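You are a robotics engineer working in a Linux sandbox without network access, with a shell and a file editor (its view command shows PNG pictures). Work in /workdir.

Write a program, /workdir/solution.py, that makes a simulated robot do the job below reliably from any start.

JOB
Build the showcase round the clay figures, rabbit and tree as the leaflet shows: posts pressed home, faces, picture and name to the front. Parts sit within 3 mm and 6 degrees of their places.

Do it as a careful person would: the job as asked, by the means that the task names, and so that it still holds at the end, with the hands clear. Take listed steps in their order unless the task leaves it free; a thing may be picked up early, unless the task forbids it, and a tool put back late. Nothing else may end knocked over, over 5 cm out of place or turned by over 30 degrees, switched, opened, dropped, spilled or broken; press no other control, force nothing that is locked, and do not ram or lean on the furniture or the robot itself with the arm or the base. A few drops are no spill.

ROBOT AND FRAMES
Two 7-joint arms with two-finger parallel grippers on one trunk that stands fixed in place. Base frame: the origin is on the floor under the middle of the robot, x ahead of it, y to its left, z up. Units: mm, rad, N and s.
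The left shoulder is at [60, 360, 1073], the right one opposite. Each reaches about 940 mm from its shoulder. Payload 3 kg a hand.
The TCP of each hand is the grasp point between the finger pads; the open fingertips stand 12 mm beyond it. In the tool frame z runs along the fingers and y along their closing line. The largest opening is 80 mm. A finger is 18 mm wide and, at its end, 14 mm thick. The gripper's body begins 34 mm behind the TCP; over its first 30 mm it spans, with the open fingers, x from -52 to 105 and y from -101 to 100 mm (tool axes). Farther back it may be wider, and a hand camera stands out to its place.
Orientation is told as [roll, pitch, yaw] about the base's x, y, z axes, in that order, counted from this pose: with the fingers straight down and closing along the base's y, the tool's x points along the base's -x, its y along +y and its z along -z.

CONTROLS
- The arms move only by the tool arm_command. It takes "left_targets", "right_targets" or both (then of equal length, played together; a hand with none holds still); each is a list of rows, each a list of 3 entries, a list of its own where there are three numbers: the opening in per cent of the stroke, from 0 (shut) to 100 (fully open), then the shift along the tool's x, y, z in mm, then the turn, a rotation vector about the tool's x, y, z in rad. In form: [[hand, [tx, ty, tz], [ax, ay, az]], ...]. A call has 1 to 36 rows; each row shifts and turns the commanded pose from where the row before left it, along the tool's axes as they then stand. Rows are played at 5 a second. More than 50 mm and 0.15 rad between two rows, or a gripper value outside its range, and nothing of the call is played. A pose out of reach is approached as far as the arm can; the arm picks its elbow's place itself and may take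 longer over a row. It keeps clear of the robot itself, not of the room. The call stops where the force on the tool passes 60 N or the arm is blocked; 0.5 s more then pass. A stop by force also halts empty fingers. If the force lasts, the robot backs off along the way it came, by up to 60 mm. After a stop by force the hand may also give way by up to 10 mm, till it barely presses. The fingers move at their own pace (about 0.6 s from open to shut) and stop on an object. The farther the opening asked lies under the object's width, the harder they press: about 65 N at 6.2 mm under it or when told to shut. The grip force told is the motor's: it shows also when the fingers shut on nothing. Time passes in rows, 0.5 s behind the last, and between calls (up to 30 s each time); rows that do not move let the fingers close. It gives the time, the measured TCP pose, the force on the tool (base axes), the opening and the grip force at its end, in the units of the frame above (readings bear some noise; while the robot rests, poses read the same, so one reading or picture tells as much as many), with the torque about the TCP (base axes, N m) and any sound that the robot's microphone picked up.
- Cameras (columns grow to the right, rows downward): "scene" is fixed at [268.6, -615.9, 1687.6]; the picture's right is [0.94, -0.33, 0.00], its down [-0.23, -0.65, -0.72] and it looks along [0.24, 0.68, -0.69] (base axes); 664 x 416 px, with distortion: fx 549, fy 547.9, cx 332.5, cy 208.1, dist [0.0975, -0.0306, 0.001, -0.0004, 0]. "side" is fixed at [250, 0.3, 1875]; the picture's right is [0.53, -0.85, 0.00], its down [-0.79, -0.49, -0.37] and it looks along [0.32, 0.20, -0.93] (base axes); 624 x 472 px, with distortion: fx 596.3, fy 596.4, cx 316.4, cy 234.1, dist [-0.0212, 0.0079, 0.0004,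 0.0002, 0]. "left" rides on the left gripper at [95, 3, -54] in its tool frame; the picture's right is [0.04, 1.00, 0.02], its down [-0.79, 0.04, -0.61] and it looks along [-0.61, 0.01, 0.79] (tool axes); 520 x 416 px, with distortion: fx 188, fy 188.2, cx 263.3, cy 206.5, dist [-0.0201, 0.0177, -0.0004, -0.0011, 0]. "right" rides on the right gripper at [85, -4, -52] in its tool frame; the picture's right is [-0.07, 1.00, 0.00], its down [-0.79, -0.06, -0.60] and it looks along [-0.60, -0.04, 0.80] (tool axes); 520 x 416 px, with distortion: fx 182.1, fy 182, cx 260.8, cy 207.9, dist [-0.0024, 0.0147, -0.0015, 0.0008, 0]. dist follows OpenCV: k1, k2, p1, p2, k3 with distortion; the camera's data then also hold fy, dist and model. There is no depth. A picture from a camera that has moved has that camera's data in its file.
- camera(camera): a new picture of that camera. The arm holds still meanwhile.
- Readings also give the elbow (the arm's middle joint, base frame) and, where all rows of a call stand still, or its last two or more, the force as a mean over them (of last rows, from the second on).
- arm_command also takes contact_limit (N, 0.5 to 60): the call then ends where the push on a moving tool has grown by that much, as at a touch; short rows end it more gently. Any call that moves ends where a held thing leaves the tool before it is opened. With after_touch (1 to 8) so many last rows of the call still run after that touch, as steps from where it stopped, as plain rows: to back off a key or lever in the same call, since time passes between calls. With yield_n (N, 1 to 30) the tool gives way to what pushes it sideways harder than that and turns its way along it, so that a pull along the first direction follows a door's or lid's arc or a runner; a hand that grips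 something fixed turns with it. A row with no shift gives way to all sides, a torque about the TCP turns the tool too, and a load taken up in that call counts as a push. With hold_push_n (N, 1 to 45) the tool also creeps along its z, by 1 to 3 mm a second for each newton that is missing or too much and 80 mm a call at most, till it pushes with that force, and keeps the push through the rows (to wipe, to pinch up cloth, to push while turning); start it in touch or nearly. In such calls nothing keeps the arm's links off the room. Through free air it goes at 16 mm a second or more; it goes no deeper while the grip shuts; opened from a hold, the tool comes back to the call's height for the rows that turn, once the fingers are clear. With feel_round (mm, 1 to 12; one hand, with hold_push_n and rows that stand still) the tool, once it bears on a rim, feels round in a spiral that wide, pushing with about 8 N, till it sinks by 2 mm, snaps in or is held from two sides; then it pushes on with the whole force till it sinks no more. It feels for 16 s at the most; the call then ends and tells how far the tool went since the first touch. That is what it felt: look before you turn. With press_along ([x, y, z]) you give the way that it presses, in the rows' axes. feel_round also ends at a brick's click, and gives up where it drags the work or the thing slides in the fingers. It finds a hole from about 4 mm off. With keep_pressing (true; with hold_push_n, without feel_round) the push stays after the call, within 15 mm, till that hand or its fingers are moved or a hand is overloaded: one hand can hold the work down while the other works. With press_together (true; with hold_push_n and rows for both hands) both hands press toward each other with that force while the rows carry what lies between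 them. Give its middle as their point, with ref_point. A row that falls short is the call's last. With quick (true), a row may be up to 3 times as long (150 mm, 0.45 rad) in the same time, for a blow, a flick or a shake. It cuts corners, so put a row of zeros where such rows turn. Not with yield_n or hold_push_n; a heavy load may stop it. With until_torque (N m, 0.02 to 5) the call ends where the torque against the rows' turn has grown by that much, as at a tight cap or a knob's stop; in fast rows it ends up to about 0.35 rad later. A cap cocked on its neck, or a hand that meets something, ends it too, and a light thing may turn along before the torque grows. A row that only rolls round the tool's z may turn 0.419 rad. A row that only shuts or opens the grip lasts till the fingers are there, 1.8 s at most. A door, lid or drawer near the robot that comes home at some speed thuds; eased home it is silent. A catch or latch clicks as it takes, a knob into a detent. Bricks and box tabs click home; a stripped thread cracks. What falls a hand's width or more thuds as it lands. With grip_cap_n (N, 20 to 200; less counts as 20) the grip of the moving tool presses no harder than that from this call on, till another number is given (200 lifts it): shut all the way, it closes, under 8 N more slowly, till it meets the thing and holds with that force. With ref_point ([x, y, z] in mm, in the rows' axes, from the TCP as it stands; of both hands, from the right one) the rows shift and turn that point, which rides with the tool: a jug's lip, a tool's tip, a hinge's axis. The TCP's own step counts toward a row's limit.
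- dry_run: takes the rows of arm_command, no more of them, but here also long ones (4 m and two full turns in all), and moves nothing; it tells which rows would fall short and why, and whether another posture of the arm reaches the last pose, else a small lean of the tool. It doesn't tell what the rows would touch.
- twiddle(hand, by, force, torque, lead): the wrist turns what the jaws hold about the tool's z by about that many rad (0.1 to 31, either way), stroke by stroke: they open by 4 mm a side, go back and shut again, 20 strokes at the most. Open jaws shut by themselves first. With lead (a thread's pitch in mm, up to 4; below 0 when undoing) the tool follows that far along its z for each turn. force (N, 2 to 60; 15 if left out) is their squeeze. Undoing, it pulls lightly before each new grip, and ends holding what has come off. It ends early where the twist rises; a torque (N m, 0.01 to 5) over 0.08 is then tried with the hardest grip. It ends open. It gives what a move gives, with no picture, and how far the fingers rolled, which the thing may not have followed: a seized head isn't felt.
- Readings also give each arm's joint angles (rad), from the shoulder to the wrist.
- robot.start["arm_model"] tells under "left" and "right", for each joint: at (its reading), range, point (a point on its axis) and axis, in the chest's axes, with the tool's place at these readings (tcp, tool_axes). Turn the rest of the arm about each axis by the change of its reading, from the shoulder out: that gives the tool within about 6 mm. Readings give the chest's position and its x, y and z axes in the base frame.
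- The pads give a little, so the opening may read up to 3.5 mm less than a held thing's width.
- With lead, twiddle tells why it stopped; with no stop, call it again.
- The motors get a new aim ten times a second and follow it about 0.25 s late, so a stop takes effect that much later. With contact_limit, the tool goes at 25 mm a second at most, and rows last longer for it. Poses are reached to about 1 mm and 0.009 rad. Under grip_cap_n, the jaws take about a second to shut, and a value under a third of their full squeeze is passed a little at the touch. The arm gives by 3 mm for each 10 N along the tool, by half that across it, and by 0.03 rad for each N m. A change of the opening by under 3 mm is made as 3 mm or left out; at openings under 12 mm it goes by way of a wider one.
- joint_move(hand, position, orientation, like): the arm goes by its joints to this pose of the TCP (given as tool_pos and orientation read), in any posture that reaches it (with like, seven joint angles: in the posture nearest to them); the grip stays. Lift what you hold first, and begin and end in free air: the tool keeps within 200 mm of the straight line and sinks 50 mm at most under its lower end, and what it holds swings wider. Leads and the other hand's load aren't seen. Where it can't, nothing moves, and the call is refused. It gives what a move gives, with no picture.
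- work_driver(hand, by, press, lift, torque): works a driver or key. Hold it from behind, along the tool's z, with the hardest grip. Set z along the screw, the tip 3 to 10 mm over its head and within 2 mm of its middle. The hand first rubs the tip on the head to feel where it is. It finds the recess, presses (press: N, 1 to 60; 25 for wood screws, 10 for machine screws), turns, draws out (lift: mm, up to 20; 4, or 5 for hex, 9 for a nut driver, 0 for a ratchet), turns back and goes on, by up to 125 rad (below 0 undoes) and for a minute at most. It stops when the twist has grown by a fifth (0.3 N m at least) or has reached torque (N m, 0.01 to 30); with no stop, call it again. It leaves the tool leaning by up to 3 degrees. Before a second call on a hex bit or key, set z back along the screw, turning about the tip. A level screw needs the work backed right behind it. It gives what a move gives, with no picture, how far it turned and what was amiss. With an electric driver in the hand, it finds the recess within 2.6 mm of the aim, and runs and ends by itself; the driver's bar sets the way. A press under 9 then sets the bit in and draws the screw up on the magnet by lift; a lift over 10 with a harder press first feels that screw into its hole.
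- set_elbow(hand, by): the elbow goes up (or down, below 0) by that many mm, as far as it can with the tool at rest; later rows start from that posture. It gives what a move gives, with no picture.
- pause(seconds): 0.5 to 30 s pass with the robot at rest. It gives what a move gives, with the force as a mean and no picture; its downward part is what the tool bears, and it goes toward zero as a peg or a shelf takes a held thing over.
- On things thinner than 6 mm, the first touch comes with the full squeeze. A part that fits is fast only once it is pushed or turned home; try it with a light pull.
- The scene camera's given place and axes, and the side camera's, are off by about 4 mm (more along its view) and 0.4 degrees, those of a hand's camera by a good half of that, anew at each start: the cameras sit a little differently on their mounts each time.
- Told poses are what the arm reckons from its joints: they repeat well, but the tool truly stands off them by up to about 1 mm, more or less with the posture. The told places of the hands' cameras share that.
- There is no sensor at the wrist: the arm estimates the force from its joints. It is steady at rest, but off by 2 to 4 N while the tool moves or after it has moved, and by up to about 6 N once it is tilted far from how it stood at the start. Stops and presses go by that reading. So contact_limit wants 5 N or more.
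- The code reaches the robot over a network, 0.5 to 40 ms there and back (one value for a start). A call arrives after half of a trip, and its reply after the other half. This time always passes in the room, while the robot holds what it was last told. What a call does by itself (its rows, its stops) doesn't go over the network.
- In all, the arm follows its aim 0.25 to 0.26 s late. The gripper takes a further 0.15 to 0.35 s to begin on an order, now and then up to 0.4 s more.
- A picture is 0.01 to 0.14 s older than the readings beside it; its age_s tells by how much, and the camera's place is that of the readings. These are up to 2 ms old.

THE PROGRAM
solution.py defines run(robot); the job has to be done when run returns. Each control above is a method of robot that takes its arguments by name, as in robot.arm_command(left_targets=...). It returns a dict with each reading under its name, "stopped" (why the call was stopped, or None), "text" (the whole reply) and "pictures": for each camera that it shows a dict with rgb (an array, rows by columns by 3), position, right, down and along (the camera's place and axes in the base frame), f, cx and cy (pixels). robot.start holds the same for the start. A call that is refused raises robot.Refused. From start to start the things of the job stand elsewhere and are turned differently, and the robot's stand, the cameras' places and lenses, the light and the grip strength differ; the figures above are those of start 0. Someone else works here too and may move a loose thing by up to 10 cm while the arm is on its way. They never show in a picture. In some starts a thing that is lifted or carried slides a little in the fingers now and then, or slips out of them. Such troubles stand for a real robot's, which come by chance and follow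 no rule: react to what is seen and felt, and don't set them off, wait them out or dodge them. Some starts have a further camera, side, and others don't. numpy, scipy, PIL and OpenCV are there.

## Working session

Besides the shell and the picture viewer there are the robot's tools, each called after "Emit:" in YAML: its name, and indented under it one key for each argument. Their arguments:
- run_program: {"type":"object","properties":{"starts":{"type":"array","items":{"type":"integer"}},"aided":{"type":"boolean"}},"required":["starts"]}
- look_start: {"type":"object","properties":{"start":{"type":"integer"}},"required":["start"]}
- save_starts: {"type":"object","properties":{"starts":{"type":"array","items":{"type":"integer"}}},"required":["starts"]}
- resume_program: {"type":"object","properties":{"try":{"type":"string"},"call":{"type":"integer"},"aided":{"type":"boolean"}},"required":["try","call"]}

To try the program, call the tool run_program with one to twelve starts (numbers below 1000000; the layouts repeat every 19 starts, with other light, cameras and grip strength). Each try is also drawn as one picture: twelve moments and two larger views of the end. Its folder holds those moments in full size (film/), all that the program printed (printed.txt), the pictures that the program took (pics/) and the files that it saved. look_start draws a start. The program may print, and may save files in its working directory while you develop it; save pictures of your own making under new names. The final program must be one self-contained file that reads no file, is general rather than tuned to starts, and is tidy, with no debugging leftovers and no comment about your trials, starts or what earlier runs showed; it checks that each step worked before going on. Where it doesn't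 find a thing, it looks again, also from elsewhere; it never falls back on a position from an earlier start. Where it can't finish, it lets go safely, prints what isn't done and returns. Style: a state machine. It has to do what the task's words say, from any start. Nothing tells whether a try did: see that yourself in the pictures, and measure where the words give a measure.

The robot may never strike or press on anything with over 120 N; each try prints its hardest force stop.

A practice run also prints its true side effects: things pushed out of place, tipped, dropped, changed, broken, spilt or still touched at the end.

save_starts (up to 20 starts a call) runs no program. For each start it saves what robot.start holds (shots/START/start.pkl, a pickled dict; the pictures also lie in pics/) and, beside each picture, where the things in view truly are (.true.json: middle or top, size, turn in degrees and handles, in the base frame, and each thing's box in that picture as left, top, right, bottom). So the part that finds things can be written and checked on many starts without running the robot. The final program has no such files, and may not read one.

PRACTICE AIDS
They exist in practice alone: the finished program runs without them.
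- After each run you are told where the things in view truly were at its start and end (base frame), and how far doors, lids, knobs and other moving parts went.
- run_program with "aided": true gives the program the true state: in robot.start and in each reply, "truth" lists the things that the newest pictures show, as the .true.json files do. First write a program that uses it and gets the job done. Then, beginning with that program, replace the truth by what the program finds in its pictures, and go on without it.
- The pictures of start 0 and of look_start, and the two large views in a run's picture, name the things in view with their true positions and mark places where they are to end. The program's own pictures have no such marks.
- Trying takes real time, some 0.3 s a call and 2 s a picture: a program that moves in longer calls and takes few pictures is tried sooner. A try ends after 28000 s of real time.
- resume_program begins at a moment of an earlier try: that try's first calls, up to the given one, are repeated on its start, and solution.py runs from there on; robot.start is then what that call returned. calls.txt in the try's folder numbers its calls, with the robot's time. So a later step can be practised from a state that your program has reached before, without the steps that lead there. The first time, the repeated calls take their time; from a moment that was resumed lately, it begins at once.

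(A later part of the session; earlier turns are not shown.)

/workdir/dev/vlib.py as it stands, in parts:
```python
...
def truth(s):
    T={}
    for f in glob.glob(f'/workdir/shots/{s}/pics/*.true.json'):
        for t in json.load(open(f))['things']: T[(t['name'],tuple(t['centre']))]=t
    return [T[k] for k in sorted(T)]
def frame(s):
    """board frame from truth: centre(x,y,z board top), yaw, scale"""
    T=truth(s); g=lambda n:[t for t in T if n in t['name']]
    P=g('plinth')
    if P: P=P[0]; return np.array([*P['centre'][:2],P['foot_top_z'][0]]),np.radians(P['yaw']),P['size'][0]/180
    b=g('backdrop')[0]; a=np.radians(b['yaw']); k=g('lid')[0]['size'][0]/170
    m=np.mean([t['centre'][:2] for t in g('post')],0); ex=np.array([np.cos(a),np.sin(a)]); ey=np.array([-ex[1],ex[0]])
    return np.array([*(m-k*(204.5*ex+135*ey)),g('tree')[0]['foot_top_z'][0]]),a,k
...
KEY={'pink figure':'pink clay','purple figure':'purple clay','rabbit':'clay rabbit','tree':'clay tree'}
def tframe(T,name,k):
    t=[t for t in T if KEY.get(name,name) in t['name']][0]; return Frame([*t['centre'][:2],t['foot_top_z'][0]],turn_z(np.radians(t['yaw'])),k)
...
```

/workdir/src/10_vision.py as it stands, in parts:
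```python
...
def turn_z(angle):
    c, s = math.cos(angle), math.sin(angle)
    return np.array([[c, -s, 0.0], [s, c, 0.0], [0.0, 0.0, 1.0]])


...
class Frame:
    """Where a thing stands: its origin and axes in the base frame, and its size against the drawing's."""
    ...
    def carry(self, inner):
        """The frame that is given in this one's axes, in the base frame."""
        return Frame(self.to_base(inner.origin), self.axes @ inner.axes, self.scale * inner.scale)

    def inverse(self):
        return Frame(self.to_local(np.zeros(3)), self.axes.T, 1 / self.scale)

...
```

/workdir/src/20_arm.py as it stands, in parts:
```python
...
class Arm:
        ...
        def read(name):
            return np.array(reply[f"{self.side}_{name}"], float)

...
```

```bash
cd /workdir && cat src/60_figures.py src/62_parts.py dev/common.py dev/log.py dev/vlib.py dev/e4.py dev/show.py
```

```text
# ---------------------------------------------------------------- seeing the clay figures

# A figure is drawn, facing -y, as lumps of clay. A lump is an ellipsoid: colour, middle, radii, roll about y,
# and the heights between which it is cut off. A lump off the middle has a mirror twin.


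def lump(colour, middle, radii, roll=0.0, low=0.0, high=99.0):
    return [(colour, np.multiply(middle, (s, 1, 1)), turn([0, s * roll, 0]) / radii, low, high)
            for s in ((1, -1) if middle[0] else (1,))]


FOOT = lump("grass", (0, 0, 4), (15, 15, 500), high=8)


def doll(dress, hair):
    return (FOOT + lump("blue", (4.7, -1.7, 11.7), (4.2, 6.3, 12.2), high=20)
            + lump(dress, (0, 0, 22.3), (14.1, 14.1, 26.2), low=21.7)
            + lump("skin", (11.8, -2.1, 37.1), (2.1, 2.7, 8.7), -0.49)
            + lump("skin", (0, -0.3, 57.8), (13.2, 13.7, 12.7))
            + lump(hair, (0, 1.3, 59.4), (14.1, 12.9, 12.8))
            + lump(hair, (0, -3.3, 65.4), (10.8, 8.7, 5.7))
            + lump(hair, (11.1, -1.1, 56.8), (3.2, 5.5, 5.5), 0.12)
            + lump(hair, (0, 2, 74.9), (5.4, 5.4, 4.5))
            + lump("black", (5, -11.3, 58.4), (2, 2, 1.8)))


LUMPS = {
    "pink figure": doll("pink", "brown"),
    "purple figure": doll("purple", "yellow"),
    "rabbit": (FOOT + lump("white", (0, 0.3, 16.7), (9.5, 10.5, 10.1)) + lump("white", (0, -3.6, 30.2), (8, 7.5, 7.2))
               + lump("white", (4, -2.7, 42.1), (2.6, 2.2, 7.9), 0.17) + lump("black", (3.5, -10.2, 31.5), (1.1, 1, 1.3))
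               + lump("pink", (0, -10.9, 28.7), (1.4, 1.4, 1))),
    "tree": (FOOT + lump("brown", (0, 0, 14), (5.3, 5.3, 500), high=22)
             + lump("fir", (0, 0, 29.3), (19.8, 19.8, 17.4), low=21, high=42)
             + lump("fir", (0, 0, 43.4), (16.4, 16.4, 17.6), low=42, high=60)
             + lump("fir", (0, 0, 42.7), (13.4, 13.4, 41.4), low=60))}


# Each colour's tint against the room's mean, and how far it may stray.
COLOURS = {"grass": ((-0.35, -0.2, -0.57), (0.11, 0.1, 0.3)), "fir": ((-0.53, -0.03, -0.63), (0.11, 0.08, 0.28)),
           "pink": ((0.35, 0.04, -0.12), (0.09, 0.08, 0.3)), "purple": ((0.13, 0.42, -0.2), (0.07, 0.12, 0.3)),
           "brown": ((0.27, -0.23, -0.66), (0.07, 0.09, 0.25)), "yellow": ((0.08, -0.6, 0.0), (0.06, 0.15, 0.25)),
           "white": ((-0.05, 0.1, 0.17), (0.05, 0.07, 0.28)), "skin": ((0.13, -0.09, 0.0), (0.07, 0.08, 0.28)),
           "blue": ((-0.34, 0.4, -0.7), (0.11, 0.15, 0.3)), "black": ((0.0, 0.05, -0.9), (0.1, 0.1, 0.35)),
           "brass": ((0.15, -0.7, -0.2), (0.1, 0.17, 0.35))}


def tint(rgb):
    """Colours as red against green, blue against yellow and brightness, each as a logarithm."""
    mix = np.array([[1, -0.5, 1 / 3], [-1, -0.5, 1 / 3], [0, 1, 1 / 3]], np.float32)
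    return np.log(np.maximum(rgb, 0) + 10) @ mix


def likeness(shot, colour):
    """For each pixel, the log odds that it shows this colour rather than anything else in the picture."""
    if not shot.maps:
        tints = tint(cv2.GaussianBlur(shot.rgb, (0, 0), 0.6)) - tint(shot.tone)
        cells = np.clip(tints / (0.04, 0.04, 0.1) + 30.5, 0, 60).astype(int)
        index = np.ravel_multi_index(tuple(cells.T), (61, 61, 61)).T
        counts = ndimage.gaussian_filter(np.bincount(index.ravel(), minlength=61 ** 3).reshape(61, 61, 61) / index.size, 1.1)
        shot.maps.update(tints=tints, density=counts.ravel()[index] / (0.04 * 0.04 * 0.1) + 1.0)
    if colour not in shot.maps:
        mean, spread = np.array(COLOURS[colour])
        distance = np.sum(((shot.maps["tints"] - mean) / spread) ** 2, 2)
        odds = 0.08 / spread.prod() * (1 + distance / 8) ** -5.5 / shot.maps["density"]
        shot.maps[colour] = np.log(0.2 + odds / (1 + odds / 8)).astype(np.float32)
    return shot.maps[colour]


def cast(lumps, origin, rays):
    """How far along each ray it first meets the figure, and which lump that is (-1 for none)."""
    depth, which = np.full(len(rays), np.inf), np.full(len(rays), -1)
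    for index, (_, middle, form, low, high) in enumerate(lumps):
        start, ways = (origin - middle) @ form, rays @ form
        a, b = np.einsum("ij,ij->i", ways, ways), ways @ start
        square = b * b - a * (start @ start - 1)
        met = np.nonzero(square > 0)[0]
        root = np.sqrt(square[met])
        cuts = np.array([[low - origin[2]], [high - origin[2]]]) / (rays[met, 2] + 1e-12)
        near = np.maximum((-b[met] - root) / a[met], cuts.min(0))
        first = near < np.minimum(np.minimum((root - b[met]) / a[met], cuts.max(0)), depth[met])
        depth[met[first]], which[met[first]] = near[first], index
    return depth, which


def render(name, frame, shot, cell):
    """The figure as the shot's camera would see it, on a grid: points on it, their distances and their lumps."""
    height = 50 if name == "rabbit" else 84
    eye, middle = frame.to_local(shot.place), np.array([0, 0, height / 2])
    ahead = unit(middle - eye)
    right = unit(np.cross(ahead, UP))
    across, down = np.meshgrid(np.arange(-23, 23, cell), np.arange(-height / 2 - 9, height / 2 + 9, cell))
    rays = unit(middle - eye + np.outer(across, right) + np.outer(down, np.cross(ahead, right)))
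    depth, which = cast(LUMPS[name], eye, rays)
    points = eye + rays * np.where(which < 0, np.linalg.norm(middle - eye), depth)[:, None]
    return points.reshape(across.shape + (3,)), depth.reshape(across.shape), which.reshape(across.shape)


def figure_odds(name, frame, shot, shifts, cell):
    """How well the picture's colours agree with the figure at each shift from the frame, and how much of it shows."""
    points, _, which = render(name, frame, shot, cell)
    colours = np.array([part[0] for part in LUMPS[name]])[which]
    odds, shown = 0, 0
    for colour in set(colours[which >= 0]):
        pixels = shot.project(frame.to_base(points[(which >= 0) & (colours == colour)]) + shifts[:, None])
        seen = shot.shows(pixels)
        odds, shown = odds + np.sum(shot.sample(pixels, likeness(shot, colour)) * seen, 1), shown + seen.sum(1)
    return odds * cell ** 2, shown * cell ** 2


def level_shifts(reach, step):
    steps = np.arange(-reach, reach + step / 2, step)
    return np.array([(x, y, 0) for x in steps for y in steps])


def search_figure(name, board, shots):
    """Searches the board and the table round it for a standing figure: its score and frame."""
    best, shifts = (-math.inf, None), level_shifts(28, 4)
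    for x, y in itertools.product(range(-330, 331, 60), range(-150, 151, 60)):
        places = shifts + (x, y, 0)
        places[:, 2] = np.where(np.all(np.abs(places[:, :2] - (5, 30)) < (292, 127), 1), 0, -12)
        frame = board.child((x, y, 0))
        ways = board.to_base(places) - frame.origin
        odds, shown = np.sum([figure_odds(name, frame, shot, ways, 4.0) for shot in shots], 0)
        score = odds / (shown + 600)
        if score.max() > best[0]:
            best = (score.max(), board.child(places[np.argmax(score)]))
    return best


def outline(name, frame, shot):
    """The figure's edge model as the shot's camera would see it, in the figure's axes."""
    points, depth, which = render(name, frame, shot, 0.3)
    colours = [part[0] for part in LUMPS[name]]
    label = np.array([colours.index(colour) for colour in colours] + [-1])[which]
    right, down = unit(points[0, 1] - points[0, 0]), unit(points[1, 0] - points[0, 0])
    rows = [np.zeros((0, 9))]
    for index in set(label[label >= 0]):
        black = colours[index] == "black"
        inside = label == index
        slope_down, slope_right = np.gradient(cv2.GaussianBlur(inside.astype(np.float32), (0, 0), 2.0))
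        for step in ((0, 1), (1, 0), (0, -1), (-1, 0)):
            front = inside & ~np.roll(inside, step, (0, 1)) & (black | (depth < np.roll(depth, step, (0, 1))))
            front &= (points[..., 2] > 5.5) & ((np.abs(slope_right) > np.abs(slope_down)) == (step[0] == 0))
            at = tuple(np.array(np.nonzero(front))[:, 1::2 if black else 6])
            inward = unit(np.outer(slope_right[at], right) + np.outer(slope_down[at], down))
            along = np.cross(inward, np.cross(right, down))
            rows.append(np.c_[points[at] - 0.15 * (step[0] * down + step[1] * right), along, inward * black])
    return np.vstack(rows)


def fit_figure(name, frame, shots, spread=(3, 3, 0.3, 0.15, 0.002, 0.002), reaches=(4, 3, 2)):
    """Fits the figure's place, facing and lean to its edges in the shots: its frame and the fit."""
    def moved(x):
        return Frame(frame.origin + x[:3], turn([x[4], x[5], 0]) @ frame.axes @ turn_z(x[3]), frame.scale)

    x = np.zeros(6)
    for reach in reaches:
        outlines = {shot: outline(name, moved(x), shot) for shot in shots}
        fit = fit_edges(shots, lambda v, shot: moved(v).edges(outlines[shot]), x, spread, (reach,), prior=np.zeros(6))
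        x = fit.x
    return moved(x), fit


def match_figure(name, frame, shots, reach=4.0, turns=24):
    """The place near the frame and the facing at which the colours agree best: the score and that frame."""
    shifts, best = level_shifts(reach, 1.0), (-math.inf,)
    for step in range(turns):
        turned = frame.child((0, 0, 0), step * 2 * math.pi / turns)
        odds, shown = np.sum([figure_odds(name, turned, shot, shifts, 1.0) for shot in shots], 0)
        at = np.argmax(odds)
        if odds[at] > best[0]:
            best = (odds[at], odds[at] / (shown[at] + 200), Frame(turned.origin + shifts[at], turned.axes, turned.scale))
    return best[1:]


# ---------------------------------------------------------------- seeing the case's parts

# Each part's edge model is a function of where the camera is in the part's axes.


def plinth_edges(eye):
    return PLINTH_EDGES


def post_edges(eye):
    """A post's origin is at its shoulder, over the 10 mm tenon."""
    rows = []
    for quarter in range(4):
        side = Frame(np.zeros(3), turn_z(quarter * math.pi / 2))
        x, y, _ = side.to_local(eye)
        face = [line((2 * s, -8, 100), (8 * s, -8, 100), 2, trim=0.35) for s in (-1, 1)]
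        for s in (-1, 1):
            if -y - 8 > 0.4 * abs(x):
                face += [line((2 * s, -8, 0), (2 * s, -8, 100), 12, (-s, 0, 0), 0.04),
                         line((2 * s, -8, 0), (8 * s, -8, 0), 2, trim=0.4)]
            if y < -8 and s * x < 8:
                face.append(line((8 * s, -8, 0), (8 * s, -8, 100), 12, trim=0.04))
        rows.append(side.edges(np.vstack(face)))
    return np.vstack(rows)


def nudged(frame, x, pivot=0.0):
    """The frame shifted along its axes, turned about its z and leant about a point on its z."""
    return frame.child((x[0], x[1], x[2] + pivot), x[3], x[4:6]).child((0, 0, -pivot))


def fit_part(edges_for, frame, shots, spread, reaches=(5, 3, 2), pivot=0.0, least=2.0):
    """Fits a part's pose to its edges in the shots: its frame and the fit."""
    edges = {shot: edges_for(frame.to_local(shot.place)) for shot in shots}
    fit = fit_edges(shots, lambda x, shot: nudged(frame, x, pivot).edges(edges[shot]), np.zeros(6), spread, reaches, least)
    return nudged(frame, fit.x, pivot), fit


def edge_score(edges_for, frame, shots, shifts):
    """How clearly the part's edges show at each shift from the frame, from 0 to 1."""
    total, count = 0, 12
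    for shot in shots:
        edges = frame.edges(edges_for(frame.to_local(shot.place)))
        at = shot.project(edges[:, :3])
        along = unit(shot.project(edges[:, :3] + edges[:, 3:6]) - at)
        across = np.c_[-along[:, 1], along[:, 0]]
        sign = np.sign(np.round(np.sum((shot.project(edges[:, :3] + edges[:, 6:9]) - at) * across, 1), 3))
        pixels = shot.project(edges[:, :3] + shifts[:, None])
        light = np.log(cv2.GaussianBlur(shot.rgb, (0, 0), 0.7) + 20)
        step = shot.sample(pixels - 1.3 * across, light) - shot.sample(pixels + 1.3 * across, light)
        step = np.where(sign == 0, np.sqrt(np.mean(step ** 2, 2)), sign * step.mean(2))
        seen = shot.shows(pixels)
        total, count = total + np.sum(step / (np.abs(step) + 0.12) * seen, 1), count + seen.sum(1)
    return total / count


LEVEL = Frame(np.zeros(3), np.eye(3))
def begin(robot):
    L, R = Arm(robot, 'left'), Arm(robot, 'right')
    for A in (L, R):
        A.move(at_height(A.aim, A.rest[2]), A.rest)
    guesses = [(620, 20), (620, 250), (620, -200)]
    for A in (R, L):
        fit = survey(A, guesses)
        B = A.board
        print(A.side, B.origin, '%.2f %.4f' % (np.degrees(B.yaw), B.scale), A.fix * [1, 1, 1, 1e3, 1e3, 1e3], '%.2f %.2f' % (fit.share, fit.rms))
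        guesses.insert(0, B.origin[:2])
        if A is R: A.move(at_height(A.aim, A.rest[2]), A.rest)
    return L, R
TRUTH = {}
def learn(A):
    for name, kw, r in [(0, 0, A.robot.start)] + LOG:
        for t in r.get('truth') or []: TRUTH[t['name']] = t
def true_frame(A, key):
    learn(A); t = [t for n, t in TRUTH.items() if key in n][0]
    return A.board.inverse().carry(Frame([*t['centre'][:2], t['foot_top_z'][0]], turn_z(np.radians(t['yaw'])), A.board.scale)), t
def say(A, tag):
    print('  #%d' % len(LOG), tag, 't=%.0f' % A.reply['time'], A.board.to_local(A.pose[:3]), 'err', A.pose[:3] - A.aim[:3], (A.pose[3:] - A.aim[3:]) * 1e3, 'F', A.force, 'g', A.opening, A.reply[A.side + '_grip_force'], (A.reply['stopped'] or '')[:60])
def hop(A, pose, z=200, settle=0):
    z = A.board.origin[2] + z
    A.move(A.within_reach(at_height(A.aim, max(z, A.aim[2]))), A.within_reach(at_height(pose, max(z, pose[2]))), pose, settle=settle)
def tell(A, key):
    f, t = true_frame(A, key); print('     true', f.origin, 'yaw %.0f tilt %d' % (np.degrees(f.yaw), t['tilt']))


import pickle, traceback, sys, time
np.set_printoptions(precision=2, suppress=True, linewidth=200)
LOG, SHOTS, NOTES = [], [], {}
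class Logged:
    def __init__(s, robot):
        s._r = robot; s.start = robot.start; s.Refused = robot.Refused
    def __getattr__(s, name):
        def call(**kw):
            r = getattr(s._r, name)(**kw); LOG.append((name, kw, dict(r))); return r
        return call
def _fr(f): return None if f is None else (f.origin.copy(), f.axes.copy(), f.scale)
_look = Arm.look
def _logged_look(self, tag=None):
    shot = _look(self)
    names = [f.name for f in traceback.extract_stack()[:-1]]
    SHOTS.append(dict(call=len(LOG) - 1, side=self.side, tag=tag or '/'.join(names[-4:]), fix=self.fix.copy(), tool=_fr(shot.tool), opening=shot.opening,
                      free=np.packbits(shot.free), board=_fr(getattr(self, 'board', None)), plinth=_fr(getattr(self, 'plinth', None)), pose=self.pose.copy()))
    return shot
Arm.look = _logged_look
_run = run
def run(robot):
    t0 = time.process_time()
    try:
        _run(Logged(robot))
    except Exception:
        traceback.print_exc(file=sys.stdout)
    finally:
        print('cpu %.0f calls %d shots %d' % (time.process_time() - t0, len(LOG), len(SHOTS)))
        pickle.dump(dict(start=dict(robot.start), log=LOG, shots=SHOTS, notes=NOTES), open('log.pkl', 'wb'))
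import numpy as np, cv2, pickle, json, glob, sys
sys.path.insert(0,'/workdir')
from scipy.spatial.transform import Rotation as Rot
def proj(c,P):
    P=np.asarray(P,float); R=np.array([c['right'],c['down'],c['along']]); q=(P-c['position'])@R.T
    x=q[...,0]/q[...,2]; y=q[...,1]/q[...,2]; k1,k2,p1,p2,k3=c['dist']; r=x*x+y*y; g=1+k1*r+k2*r*r+k3*r**3
    return np.stack([c['f']*(x*g+2*p1*x*y+p2*(r+2*x*x))+c['cx'],c['fy']*(y*g+p1*(r+2*y*y)+2*p2*x*y)+c['cy']],-1)
def rect(c,O,U,V,nu,nv):
    u,v=np.meshgrid(np.arange(nu),np.arange(nv)); P=np.array(O)+u[...,None]*np.array(U)+v[...,None]*np.array(V)
    m=proj(c,P).astype(np.float32); return cv2.remap(c['rgb'],m[...,0],m[...,1],cv2.INTER_CUBIC)
def save(f,im): cv2.imwrite(f,np.ascontiguousarray(im[...,::-1]) if im.ndim==3 else im)
def tile(ims,cols):
    h=max(i.shape[0] for i in ims); w=max(i.shape[1] for i in ims); W=np.zeros((h*((len(ims)+cols-1)//cols),w*cols,3),np.uint8)
    for n,i in enumerate(ims):
        if i.ndim==2: i=np.dstack([i]*3)
        W[h*(n//cols):h*(n//cols)+i.shape[0],w*(n%cols):w*(n%cols)+i.shape[1]]=i
    return W
def truth(s):
    T={}
    for f in glob.glob(f'/workdir/shots/{s}/pics/*.true.json'):
        for t in json.load(open(f))['things']: T[(t['name'],tuple(t['centre']))]=t
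    return [T[k] for k in sorted(T)]
def frame(s):
    """board frame from truth: centre(x,y,z board top), yaw, scale"""
    T=truth(s); g=lambda n:[t for t in T if n in t['name']]
    P=g('plinth')
    if P: P=P[0]; return np.array([*P['centre'][:2],P['foot_top_z'][0]]),np.radians(P['yaw']),P['size'][0]/180
    b=g('backdrop')[0]; a=np.radians(b['yaw']); k=g('lid')[0]['size'][0]/170
    m=np.mean([t['centre'][:2] for t in g('post')],0); ex=np.array([np.cos(a),np.sin(a)]); ey=np.array([-ex[1],ex[0]])
    return np.array([*(m-k*(204.5*ex+135*ey)),g('tree')[0]['foot_top_z'][0]]),a,k
def shots(run,tag=None,hand=None):
    L=pickle.load(open(f'/workdir/runs/{run}/log.pkl','rb')); out=[]
    for k,h,t,_,r in L:
        if 'left_tool_pos' in r: last=r
        if k=='cam' and (tag is None or t==tag) and (hand is None or h==hand):
            c=dict(r['pictures'][h]); c['hand']=h; c['reply']=r; c['tag']=t; c['last']=last; out.append(c)
    return out
def axes(a): 
    ex=np.array([np.cos(a),np.sin(a),0]); return ex,np.array([-ex[1],ex[0],0]),np.array([0,0,1.])
def grid(im,x0,y0,s,step=10):
    im=im.copy(); H,W=im.shape[:2]
    for x in range(int(np.ceil(x0/step))*step,int(x0+W/s),step):
        u=int(round((x-x0)*s)); im[::6,u]=(0,255,255); cv2.putText(im,str(x),(u-8,10),0,0.35,(0,255,255),1)
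    for y in range(int(y0//step)*step,int(y0-H/s),-step):
        v=int(round((y0-y)*s)); im[v,::6]=(0,255,255); cv2.putText(im,str(y),(0,v+3),0,0.35,(0,255,255),1)
    return im
for _f in sorted(glob.glob('/workdir/src/*.py')): exec(compile(open(_f).read(),_f,'exec'))
def draw(shot,edges,z=3,rot=True,crop=None,im=None,col=(0,255,255)):
    if im is None: im=cv2.resize(np.clip(shot.rgb,0,255).astype(np.uint8),None,fx=z,fy=z,interpolation=cv2.INTER_CUBIC)
    px=shot.project(edges[:,:3])
    for u,v in px:
        cv2.circle(im,(int(round(((u+.5)*z-.5)*8)),int(round(((v+.5)*z-.5)*8))),6,col,-1,cv2.LINE_AA,3)
    if crop is not None:
        ok=(px[:,0]>0)&(px[:,0]<520)&(px[:,1]>0)&(px[:,1]<416)
        if ok.any():
            a=np.maximum(px[ok].min(0)-crop,0).astype(int)*z; b=(px[ok].max(0)+crop).astype(int)*z; im=im[a[1]:b[1],a[0]:b[0]]
    return np.ascontiguousarray(im[::-1,::-1]) if rot else im
np.set_printoptions(precision=2,suppress=True,linewidth=200)

R0=np.diag([-1.,1.,-1.])
def rpy(r,p,y): return Rot.from_euler('xyz',[r,p,y]).as_matrix()@R0
def mount(run,h):
    T=[];M=[]
    for p in shots(run,'fingers',h)[1:]:
        r=p['last']; sh=Shot(p); R=rpy(*r[h+'_orientation']); T.append(sh.told_axes@(sh.told_place-r[h+'_tool_pos'])); M.append(sh.told_axes@R)
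    u,_,vt=np.linalg.svd(np.mean(M,0)); M0=u@vt
    mount.sd=(np.std(T,0),np.std([Rot.from_matrix(M0.T@m).as_rotvec() for m in M],0)*1000)
    return M0.T@np.mean(T,0),M0
def toolof(sh,m):
    R=sh.told_axes.T@m[1]; return sh.told_place-R@m[0],R
def srect(sh,O,U,V,nu,nv):
    u,v=np.meshgrid(np.arange(nu),np.arange(nv)); P=np.array(O)+u[...,None]*np.array(U)+v[...,None]*np.array(V)
    return np.clip(sh.sample(sh.project(P)),0,255).astype(np.uint8)
def cshots(s,tag,h):
    X=pickle.load(open('/workdir/dev/cal3.pkl','rb'))[s,h]; run=f'004_start{s}'; m=mount(run,h); S=[]
    for p in shots(run,tag,h):
        sh=Shot(p,X[5:11]); sh.tool=toolof(sh,m); S.append(sh)
    A=turn_z(X[3])*X[4]; O=X[:3]-A[:,2]*22
    return S,O,A
def placed(edges, origin, axes, scale=1.0):
    return np.c_[origin + scale * edges[:, :3] @ axes.T, edges[:, 3:6] @ axes.T, edges[:, 6:9] @ axes.T]



def lastrun(s): return sorted(glob.glob(f'/workdir/runs/*_start{s}'))[-1].split('/')[-1]
class Run:
    def __init__(s,run):
        if isinstance(run,int): run=lastrun(run)
        D=pickle.load(open(f'/workdir/runs/{run}/log.pkl','rb')); s.name=run; s.log=D['log']; s.start=D['start']; s.notes=D['notes']; s.shots=[]
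        for d in D['shots']:
            r=s.log[d['call']][2]; sh=Shot(r['pictures'][d['side']],d['fix']); sh.truth=r.get('truth')
            sh.free=np.unpackbits(d['free'])[:sh.free.size].reshape(sh.free.shape); sh.tool=Frame(*d['tool'])
            for k in ('opening','side','tag','call','pose','fix'): setattr(sh,k,d[k])
            sh.board=d['board'] and Frame(*d['board']); sh.plinth=d['plinth'] and Frame(*d['plinth']); s.shots.append(sh)
        for sh in s.shots: sh.tone=np.mean([x.rgb.mean((0,1)) for x in s.get('',sh.side)[:2]],0)
    def get(s,tag='',side=None): return [x for x in s.shots if tag in x.tag and side in (None,x.side)]
    def at(s,call): return [x for x in s.shots if x.call==call][0]
def u8(a): return np.clip(a,0,255).astype(np.uint8)
def up(sh): return np.ascontiguousarray(u8(sh.rgb)[::-1,::-1])
def label(im,t): im=np.ascontiguousarray(im); cv2.putText(im,str(t),(3,12),0,0.45,(255,0,0),1); return im

KEY={'pink figure':'pink clay','purple figure':'purple clay','rabbit':'clay rabbit','tree':'clay tree'}
def tframe(T,name,k):
    t=[t for t in T if KEY.get(name,name) in t['name']][0]; return Frame([*t['centre'][:2],t['foot_top_z'][0]],turn_z(np.radians(t['yaw'])),k)
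import time


def run(robot):
    L, R = begin(robot); A = L; B = A.board; k = B.scale
    hop(A, view_pose(A, B, (-150, 20, 200), 0), settle=2); A.look('over')
    names = {'rabbit': ('clay rabbit', RABBIT_BULK, 32, 17), 'tree': ('clay tree', TREE_BULK, 60, 31), 'pink figure': ('pink clay', DOLL_BULK, 60, 26), 'purple figure': ('purple clay', DOLL_BULK, 60, 26)}
    fixed = list(FIXTURES) + [(-195, y, 0, w, 1.5, 4, 101) for y, w in ((2, 45), (47, 45), (92, 70), (137, 70))] + [(x, 134, 0, 8, 8, 0, 122) for x in (136, 182, 228, 274)]
    for name, (key, bulk, z, w) in names.items():
        F = {n: true_frame(A, v[0])[0] for n, v in names.items()}
        solids = fixed + [p for n in names if n != name for p in prisms(F[n], names[n][1])]
        grasps = [Grasp((0, 0, z), y, p, w * k + 9, 0) for y in np.radians(np.arange(0, 360, 15)) for p in np.arange(-0.9, 0.8, 0.15)]
        targets = [(0.1 * abs(y), LEVEL.child((*SEATS[name], 17), y)) for y in np.radians(np.arange(-180, 180, 15))]
        t0 = time.process_time()
        _, g, T = choose_grasp([A], grasps, F[name], targets, bulk, solids)
        print(name, F[name].origin, np.degrees(F[name].yaw), g, np.degrees(T.yaw), 'cpu', time.process_time() - t0)
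        H = held_by(g, k)
        p = A.pose_for(B.carry(F[name]).carry(H.inverse())); q = A.pose_for(B.carry(T).carry(H.inverse()))
        A.asked = g.opening
        hop(A, shifted(p, 60 * UP), settle=2); A.look('hover ' + name)
        A.feel(p); say(A, 'down'); A.look('at ' + name)
        A.grip(0, 20); say(A, 'gripped'); A.look('gripped ' + name); tell(A, key)
        A.move(shifted(A.aim, 40 * UP), step=10); say(A, 'lifted')
        hop(A, shifted(q, 15 * UP), 210, settle=2); say(A, 'over'); A.look('held ' + name); tell(A, key)
        A.feel(shifted(q, -6 * UP), 6, 1.5); say(A, 'set'); 
        A.look('set ' + name); tell(A, key)
        A.grip(g.opening); say(A, 'open'); A.move(shifted(A.aim, 60 * UP), step=15, settle=2); say(A, 'up'); A.look('after ' + name)
        f, t = true_frame(A, key); print(f.origin, np.degrees(f.yaw), t['tilt'])
        A.asked = 80
        for y in (1.0, 0.0, -0.8, -1.57, -2.4, -3.1):
            top = {'rabbit': 70, 'tree': 95}.get(name, 122)
            pose = view_pose(A, B, (*SEATS[name], top), y, 0.0 if top < 100 else 0.3)
            if abs(pose[3] - A.easy_yaw(pose)) < 2.5: A.move(pose, settle=2); A.look('orbit ' + name)
        for lean, place in ((0.5, (0, 0, top)), (0.7, (0, 20, top + 10))):
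            hop(A, view_pose(A, B, np.r_[SEATS[name], 0] + place, 0, lean), 150, settle=2); A.look('orbit ' + name)
    hop(A, A.rest)
exec(open('/workdir/dev/vlib.py').read())
R=Run(int(sys.argv[1]) if sys.argv[1].isdigit() else sys.argv[1]); S=R.get(sys.argv[2])
if len(sys.argv)>3: S=eval('S['+sys.argv[3]+']') if ':' in sys.argv[3] else [R.at(int(c)) for c in sys.argv[3].split(',')]
print(len(S)); save('v/a.png',tile([label(up(x),f'{x.call} {x.tag[-50:]}') for x in S[:12]],min(3,len(S))))
```

View /workdir/start0/pics/000_scene.png

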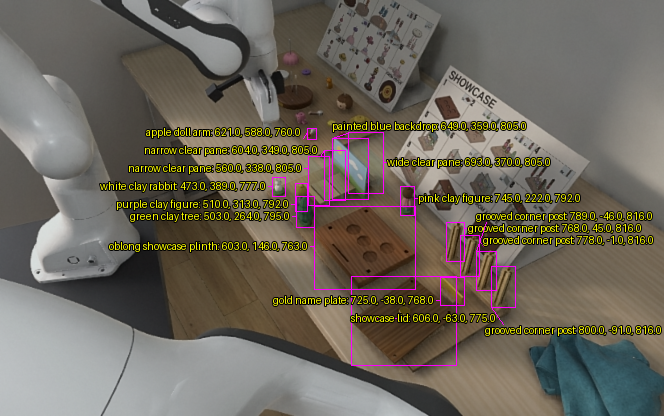

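```bash
cd /workdir && cat dev/t9.py dev/t11.py dev/t12.py; ls runs runs/009_start9 | head -60; ls v; python - <<'E'
import json
for t in json.load(open('shots/0/pics/000_scene.true.json'))['things']: print(t)
E
```

```text
exec(open('/workdir/dev/vlib.py').read())
class Fake: pass
LEVEL = Frame(np.zeros(3), np.eye(3))
names = {'rabbit': ('clay rabbit', RABBIT_BULK, [(33, 17,0.5),(19,21,0)]), 'tree': ('clay tree', TREE_BULK, [(60, 31,0)]), 'pink figure': ('pink clay', DOLL_BULK, [(61, 26,0)]), 'purple figure': ('purple clay', DOLL_BULK, [(61, 26,0)])}
fixed = list(FIXTURES) + [(-195, y, 0, w, 1.5, 4, 101) for y, w in ((2, 45), (47, 45), (92, 70), (137, 70))] + [(x, 134, 0, 8, 8, 0, 122) for x in (136, 182, 228, 274)]
for s in list(range(19))+[123456]:
    r=Fake(); r.start=pickle.load(open(f'shots/{s}/start.pkl','rb')); c,a,k=frame(s); B=Frame(c,turn_z(a),k)
    arms=[Arm(r,'left'),Arm(r,'right')]
    for A in arms: A.board=B
    F={}
    for n,v in names.items():
        t=[t for t in truth(s) if v[0] in t['name']][0]; F[n]=B.inverse().carry(Frame([*t['centre'][:2],c[2]],turn_z(np.radians(t['yaw'])),k))
    o='%2d'%s
    for name,(key,bulk,gs) in names.items():
        solids = fixed + [p for n in names if n != name for p in prisms(F[n], names[n][1])]
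        grasps = [Grasp((0, 0, z), y, p, w * k + 9, e) for z,w,e in gs for y in np.radians(np.arange(0, 360, 15)) for p in np.arange(-0.9, 0.8, 0.15)]
        targets = [(0.1 * abs(y), LEVEL.child((*SEATS[name], 17), y)) for y in np.radians(np.arange(-180, 180, 15))]
        b=choose_grasp(arms, grasps, F[name], targets, bulk, solids)
        if b is None: o+=' | NONE'
        else:
            A,g,T=b; p=A.pose_for(B.carry(F[name]).carry(held_by(g,k).inverse())); q=A.pose_for(B.carry(T).carry(held_by(g,k).inverse()))
            o+=' | %s z%d p%5.2f y%4.1f room %4.1f %4.1f'%(A.side[0],g.point[2],g.pitch,p[3],clearance(A,p,g.opening,solids),clearance(A,q,g.opening,solids))
        F[name]=LEVEL.child((*SEATS[name],17))
    print(o)
exec(open('/workdir/dev/vlib.py').read())
for s in map(int,sys.argv[1:]):
    R=Run(f'005_start{s}'); S=R.get('left'); B=S[0].board
    for name in KEY:
        T=tframe(truth(s),name,B.scale); t0=time.time()
        sc,F=search_figure(name,B,S[:2]); t1=time.time()
        o='%d %-13s sc %.2f %s'%(s,name,sc,(F.origin-T.origin)[:2].round(1))
        V=sorted([x for x in S if x.shows(x.project(T.to_base([[0,0,0],[0,0,50]]))).all()],key=lambda x:np.linalg.norm(x.place-T.origin))[:3]
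        sc,F=match_figure(name,F,V,turns=1 if name=='tree' else 24); t2=time.time(); o+=' | %.2f %s %.0f'%(sc,(F.origin-T.origin)[:2].round(1),np.degrees(wrap(F.yaw-T.yaw)))
        F,fit=fit_figure(name,F,V); o+=' | %s %.1f sh %.2f sp %.1f'%((F.origin-T.origin)[:2].round(1),np.degrees(wrap(F.yaw-T.yaw)),fit.share,np.degrees(fit.spread[3]))
        print(o,'cpu %.1f %.1f %.1f'%(t1-t0,t2-t1,time.time()-t2))
exec(open('/workdir/dev/vlib.py').read())
ims=[];maps=[]
for s in (15,16,9,12):
    R=Run(f'005_start{s}'); S0=R.get('survey','right'); B,fx,_=calibrate(S0,R.get('right')[0].board,camera_shift(S0[:2]),(6,4,3,2,2))
    S=R.get('right')
    for sh in S: sh.correct(fx)
    sf=level_shifts(18.75,1.5); M=[]
    for y in (173,134,95,56):
        M.append(np.hstack([edge_score(post_edges,B.child((x,y,14)),S[:2],B.to_base(sf)-B.origin).reshape(26,26).T[::-1] for x in range(80,330,39)]))
    M=np.vstack(M); maps.append(cv2.resize(u8(M*400),None,fx=2,fy=2)); pk=np.sort(M[M==ndimage.maximum_filter(M,21)])[::-1]; print(s,pk[:8])
    for t in [t for t in truth(s) if 'post' in t['name']]:
        T=Frame(np.array(t['centre'])-[0,0,49*B.scale],turn_z(np.radians(t['yaw'])),B.scale); l=B.to_local(T.origin)
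        F=B.child((136+46*round((l[0]-136)/46),134,14))
        F,fit=fit_part(post_edges,F,S[1:3],(2,2,1,.1,.02,.02),pivot=50)
        print('   ',B.to_local(F.origin),l,'%.1f %.1f'%(np.degrees(wrap(F.yaw-B.yaw,np.pi/2)),np.degrees(wrap(T.yaw-B.yaw,np.pi/2))),np.degrees(fit.x[4:]),t['tilt'],'%.2f'%fit.share)
    ims.append(draw(S[1],F.edges(post_edges(F.to_local(S[1].place))),3,crop=15))
save('v/a.png',tile(ims+maps,4))
runs:
002_start0
004_start1
004_start10
004_start17
005_start12
005_start15
005_start16
005_start9
006_start16
006_start9
009_start10
009_start16
009_start9

runs/009_start9:
calls.txt
film
film.png
log.pkl
pics
printed.txt
solution.py
a.png
b.png
doll.png
pink.png
purple.png
rabbit.png
tree.png
{'name': 'pink clay figure', 'centre': [745.0, 222.0, 792.0], 'size': [30.0, 30.0, 80.0], 'yaw': 80.0, 'tilt': 0, 'foot_top_z': [752.0, 833.0], 'box': [400, 186, 414, 215]}
{'name': 'purple clay figure', 'centre': [510.0, 313.0, 792.0], 'size': [30.0, 30.0, 80.0], 'yaw': -126.0, 'tilt': 0, 'foot_top_z': [752.0, 833.0], 'box': [295, 183, 307, 211]}
{'name': 'green clay tree', 'centre': [503.0, 264.0, 795.0], 'size': [40.0, 40.0, 85.0], 'yaw': 67.0, 'tilt': 0, 'foot_top_z': [752.0, 837.0], 'box': [296, 196, 314, 227]}
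{'name': 'white clay rabbit', 'centre': [473.0, 389.0, 777.0], 'size': [30.0, 30.0, 50.0], 'yaw': 163.0, 'tilt': 0, 'foot_top_z': [752.0, 803.0], 'box': [272, 177, 285, 196]}
{'name': 'painted blue backdrop', 'centre': [649.0, 359.0, 805.0], 'size': [142.0, 3.0, 99.0], 'yaw': -77.0, 'tilt': 3, 'foot_top_z': [755.0, 854.0], 'box': [332, 138, 368, 199]}
{'name': 'wide clear pane', 'centre': [693.0, 370.0, 805.0], 'size': [142.0, 3.0, 99.0], 'yaw': -77.0, 'tilt': 3, 'foot_top_z': [755.0, 854.0], 'box': [348, 132, 383, 193]}
{'name': 'narrow clear pane', 'centre': [604.0, 349.0, 805.0], 'size': [91.0, 3.0, 99.0], 'yaw': -77.0, 'tilt': 3, 'foot_top_z': [755.0, 854.0], 'box': [324, 150, 345, 200]}
{'name': 'narrow clear pane', 'centre': [560.0, 338.0, 805.0], 'size': [91.0, 3.0, 99.0], 'yaw': -77.0, 'tilt': 3, 'foot_top_z': [755.0, 854.0], 'box': [308, 156, 329, 205]}
{'name': 'showcase lid', 'centre': [606.0, -63.0, 775.0], 'size': [172.0, 121.0, 25.0], 'yaw': -159.0, 'tilt': 0, 'foot_top_z': [762.0, 788.0], 'box': [351, 276, 456, 365]}
{'name': 'gold name plate', 'centre': [725.0, -38.0, 768.0], 'size': [61.0, 4.0, 26.0], 'yaw': 103.0, 'tilt': 0, 'foot_top_z': [755.0, 781.0], 'box': [440, 277, 464, 305]}
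{'name': 'grooved corner post', 'centre': [768.0, 45.0, 816.0], 'size': [16.0, 16.0, 119.0], 'yaw': 6.0, 'tilt': 0, 'foot_top_z': [756.0, 876.0], 'box': [446, 222, 464, 261]}
{'name': 'grooved corner post', 'centre': [778.0, -1.0, 816.0], 'size': [16.0, 16.0, 119.0], 'yaw': -82.0, 'tilt': 0, 'foot_top_z': [756.0, 876.0], 'box': [460, 235, 479, 276]}
{'name': 'grooved corner post', 'centre': [789.0, -46.0, 816.0], 'size': [16.0, 16.0, 119.0], 'yaw': 103.0, 'tilt': 0, 'foot_top_z': [756.0, 876.0], 'box': [476, 251, 496, 290]}
{'name': 'grooved corner post', 'centre': [800.0, -91.0, 816.0], 'size': [16.0, 16.0, 119.0], 'yaw': 103.0, 'tilt': 0, 'foot_top_z': [756.0, 876.0], 'box': [491, 266, 515, 307]}
{'name': 'apple doll arm', 'centre': [621.0, 588.0, 760.0], 'size': [30.0, 38.0, 18.0], 'yaw': -77.0, 'tilt': 0, 'foot_top_z': [751.0, 770.0], 'box': [307, 128, 316, 139]}
{'name': 'oblong showcase plinth', 'centre': [603.0, 146.0, 763.0], 'size': [182.0, 152.0, 22.0], 'yaw': -77.0, 'tilt': 0, 'foot_top_z': [752.0, 774.0], 'box': [314, 206, 415, 289]}
```

```bash
cd /workdir && cat > dev/t13.py <<'E'
exec(open('/workdir/dev/vlib.py').read())
class Fake: pass
for s in list(range(19)):
    c,a,k=frame(s); B=Frame(c,turn_z(a),k)
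    o='%2d c %s yaw %.0f k %.2f'%(s,c.round(),np.degrees(a),k)
    for n in list(KEY)+['lid','name plate']:
        F=B.inverse().carry(tframe(truth(s),n,k)); o+=' | %s %4.0f %4.0f %4.0f'%(n[:3],*F.origin[:2],np.degrees(F.yaw))
    print(o)
E
python dev/t13.py; python dev/show.py 005_start15 '' 12:24
```

```text
 0 c [603. 146. 752.] yaw -77 k 1.01 | pin  -42  154  157 | pur -182  -52  -49 | rab -263  -71 -120 | tre -136  -70  144 | lid  202  -44  -82 | nam  204   77 -180
 1 c [540.  74. 761.] yaw -95 k 1.02 | pin -227  -63  -52 | pur -188  -48  172 | rab  -59  141   23 | tre -124  -75 -147 | lid  207  -53  149 | nam  205   74 -180
 2 c [606. -67. 762.] yaw -102 k 1.03 | pin -233  -30    4 | pur  -44  120   95 | rab -191  -69   75 | tre -138  -65   73 | lid  214  -49 -160 | nam  205   75  180
 3 c [634. 147. 750.] yaw -78 k 1.00 | pin -209  -74  150 | pur  -80  109  166 | rab -267  -78 -157 | tre -139  -61 -142 | lid  217  -51   23 | nam  206   74  180
 4 c [694. 123. 754.] yaw -88 k 0.93 | pin  -85  150  127 | pur -236  -38  -67 | rab -186  -71  164 | tre -138  -78  -98 | lid  223  -50   22 | nam  206   73  180
 5 c [627. -88. 746.] yaw -94 k 1.02 | pin -207  -73 -168 | pur -257  -66  156 | rab  -52  136  -87 | tre -133  -51  130 | lid  223  -44  166 | nam  205   76 -180
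 6 c [678. -23. 754.] yaw -91 k 1.02 | pin -246  -74 -110 | pur -179  -48  102 | rab  -91  153  127 | tre -125  -59 -100 | lid  219  -36  -22 | nam  206   73  180
 7 c [640. -54. 744.] yaw -102 k 1.01 | pin -250  -50 -140 | pur -169  -70  132 | rab  -29  117 -129 | tre -125  -60   55 | lid  204  -40   -1 | nam  205   75  180
 8 c [603. 211. 754.] yaw -81 k 0.96 | pin -263  -77  -33 | pur -186  -59   15 | rab  -84  126  148 | tre -132  -75  122 | lid  212  -52 -164 | nam  206   74  180
 9 c [556. 186. 751.] yaw -77 k 0.92 | pin -182  -81 -113 | pur -256  -58  158 | rab  -97  123   98 | tre -132  -51  145 | lid  211  -30   87 | nam  205   75 -180
10 c [546.   6. 756.] yaw -91 k 1.00 | pin  -52  125 -178 | pur -259  -57  107 | rab -178  -51 -151 | tre -122  -75  164 | lid  210  -28  -24 | nam  204   77  180
11 c [710. -63. 748.] yaw -102 k 0.96 | pin  -90  108 -161 | pur -241  -42  175 | rab -194  -52  -10 | tre -134  -67  -86 | lid  203  -37 -172 | nam  206   75  180
12 c [ 700. -142.  756.] yaw -100 k 0.95 | pin  -73  116   95 | pur -194  -44  -88 | rab -239  -72   -9 | tre -129  -49 -105 | lid  221  -41   20 | nam  205   74  180
13 c [551. -28. 755.] yaw -100 k 0.93 | pin -196  -73  -53 | pur -262  -68 -135 | rab  -70  128  -10 | tre -125  -61   -0 | lid  239  -42   77 | nam  205   75  180
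14 c [549. -48. 762.] yaw -104 k 1.02 | pin  -73  154   64 | pur -248  -55 -161 | rab -195  -67   -4 | tre -149  -57 -164 | lid  229  -34 -157 | nam  206   73 -180
15 c [561. -99. 744.] yaw -93 k 1.02 | pin -212  -63 -167 | pur  -84  107 -142 | rab -271  -55 -117 | tre -144  -49  -78 | lid  202  -17   13 | nam  206   75  180
16 c [628.  52. 761.] yaw -86 k 1.02 | pin -193  -64  -92 | pur  -75  127   17 | rab -234  -56 -118 | tre -142  -70  133 | lid  202  -46 -179 | nam  198   59  176
17 c [566. 115. 744.] yaw -83 k 1.00 | pin  -75  122   61 | pur -173  -72  -80 | rab -232  -34  176 | tre -125  -58   -6 | lid  228  -36 -163 | nam  191   91 -177
18 c [610. 171. 757.] yaw -75 k 0.96 | pin -228  -41  -77 | pur -205  -78    5 | rab  -83  125   46 | tre -128  -69   27 | lid  215  -61  -39 | nam  206   73 -180
12
```

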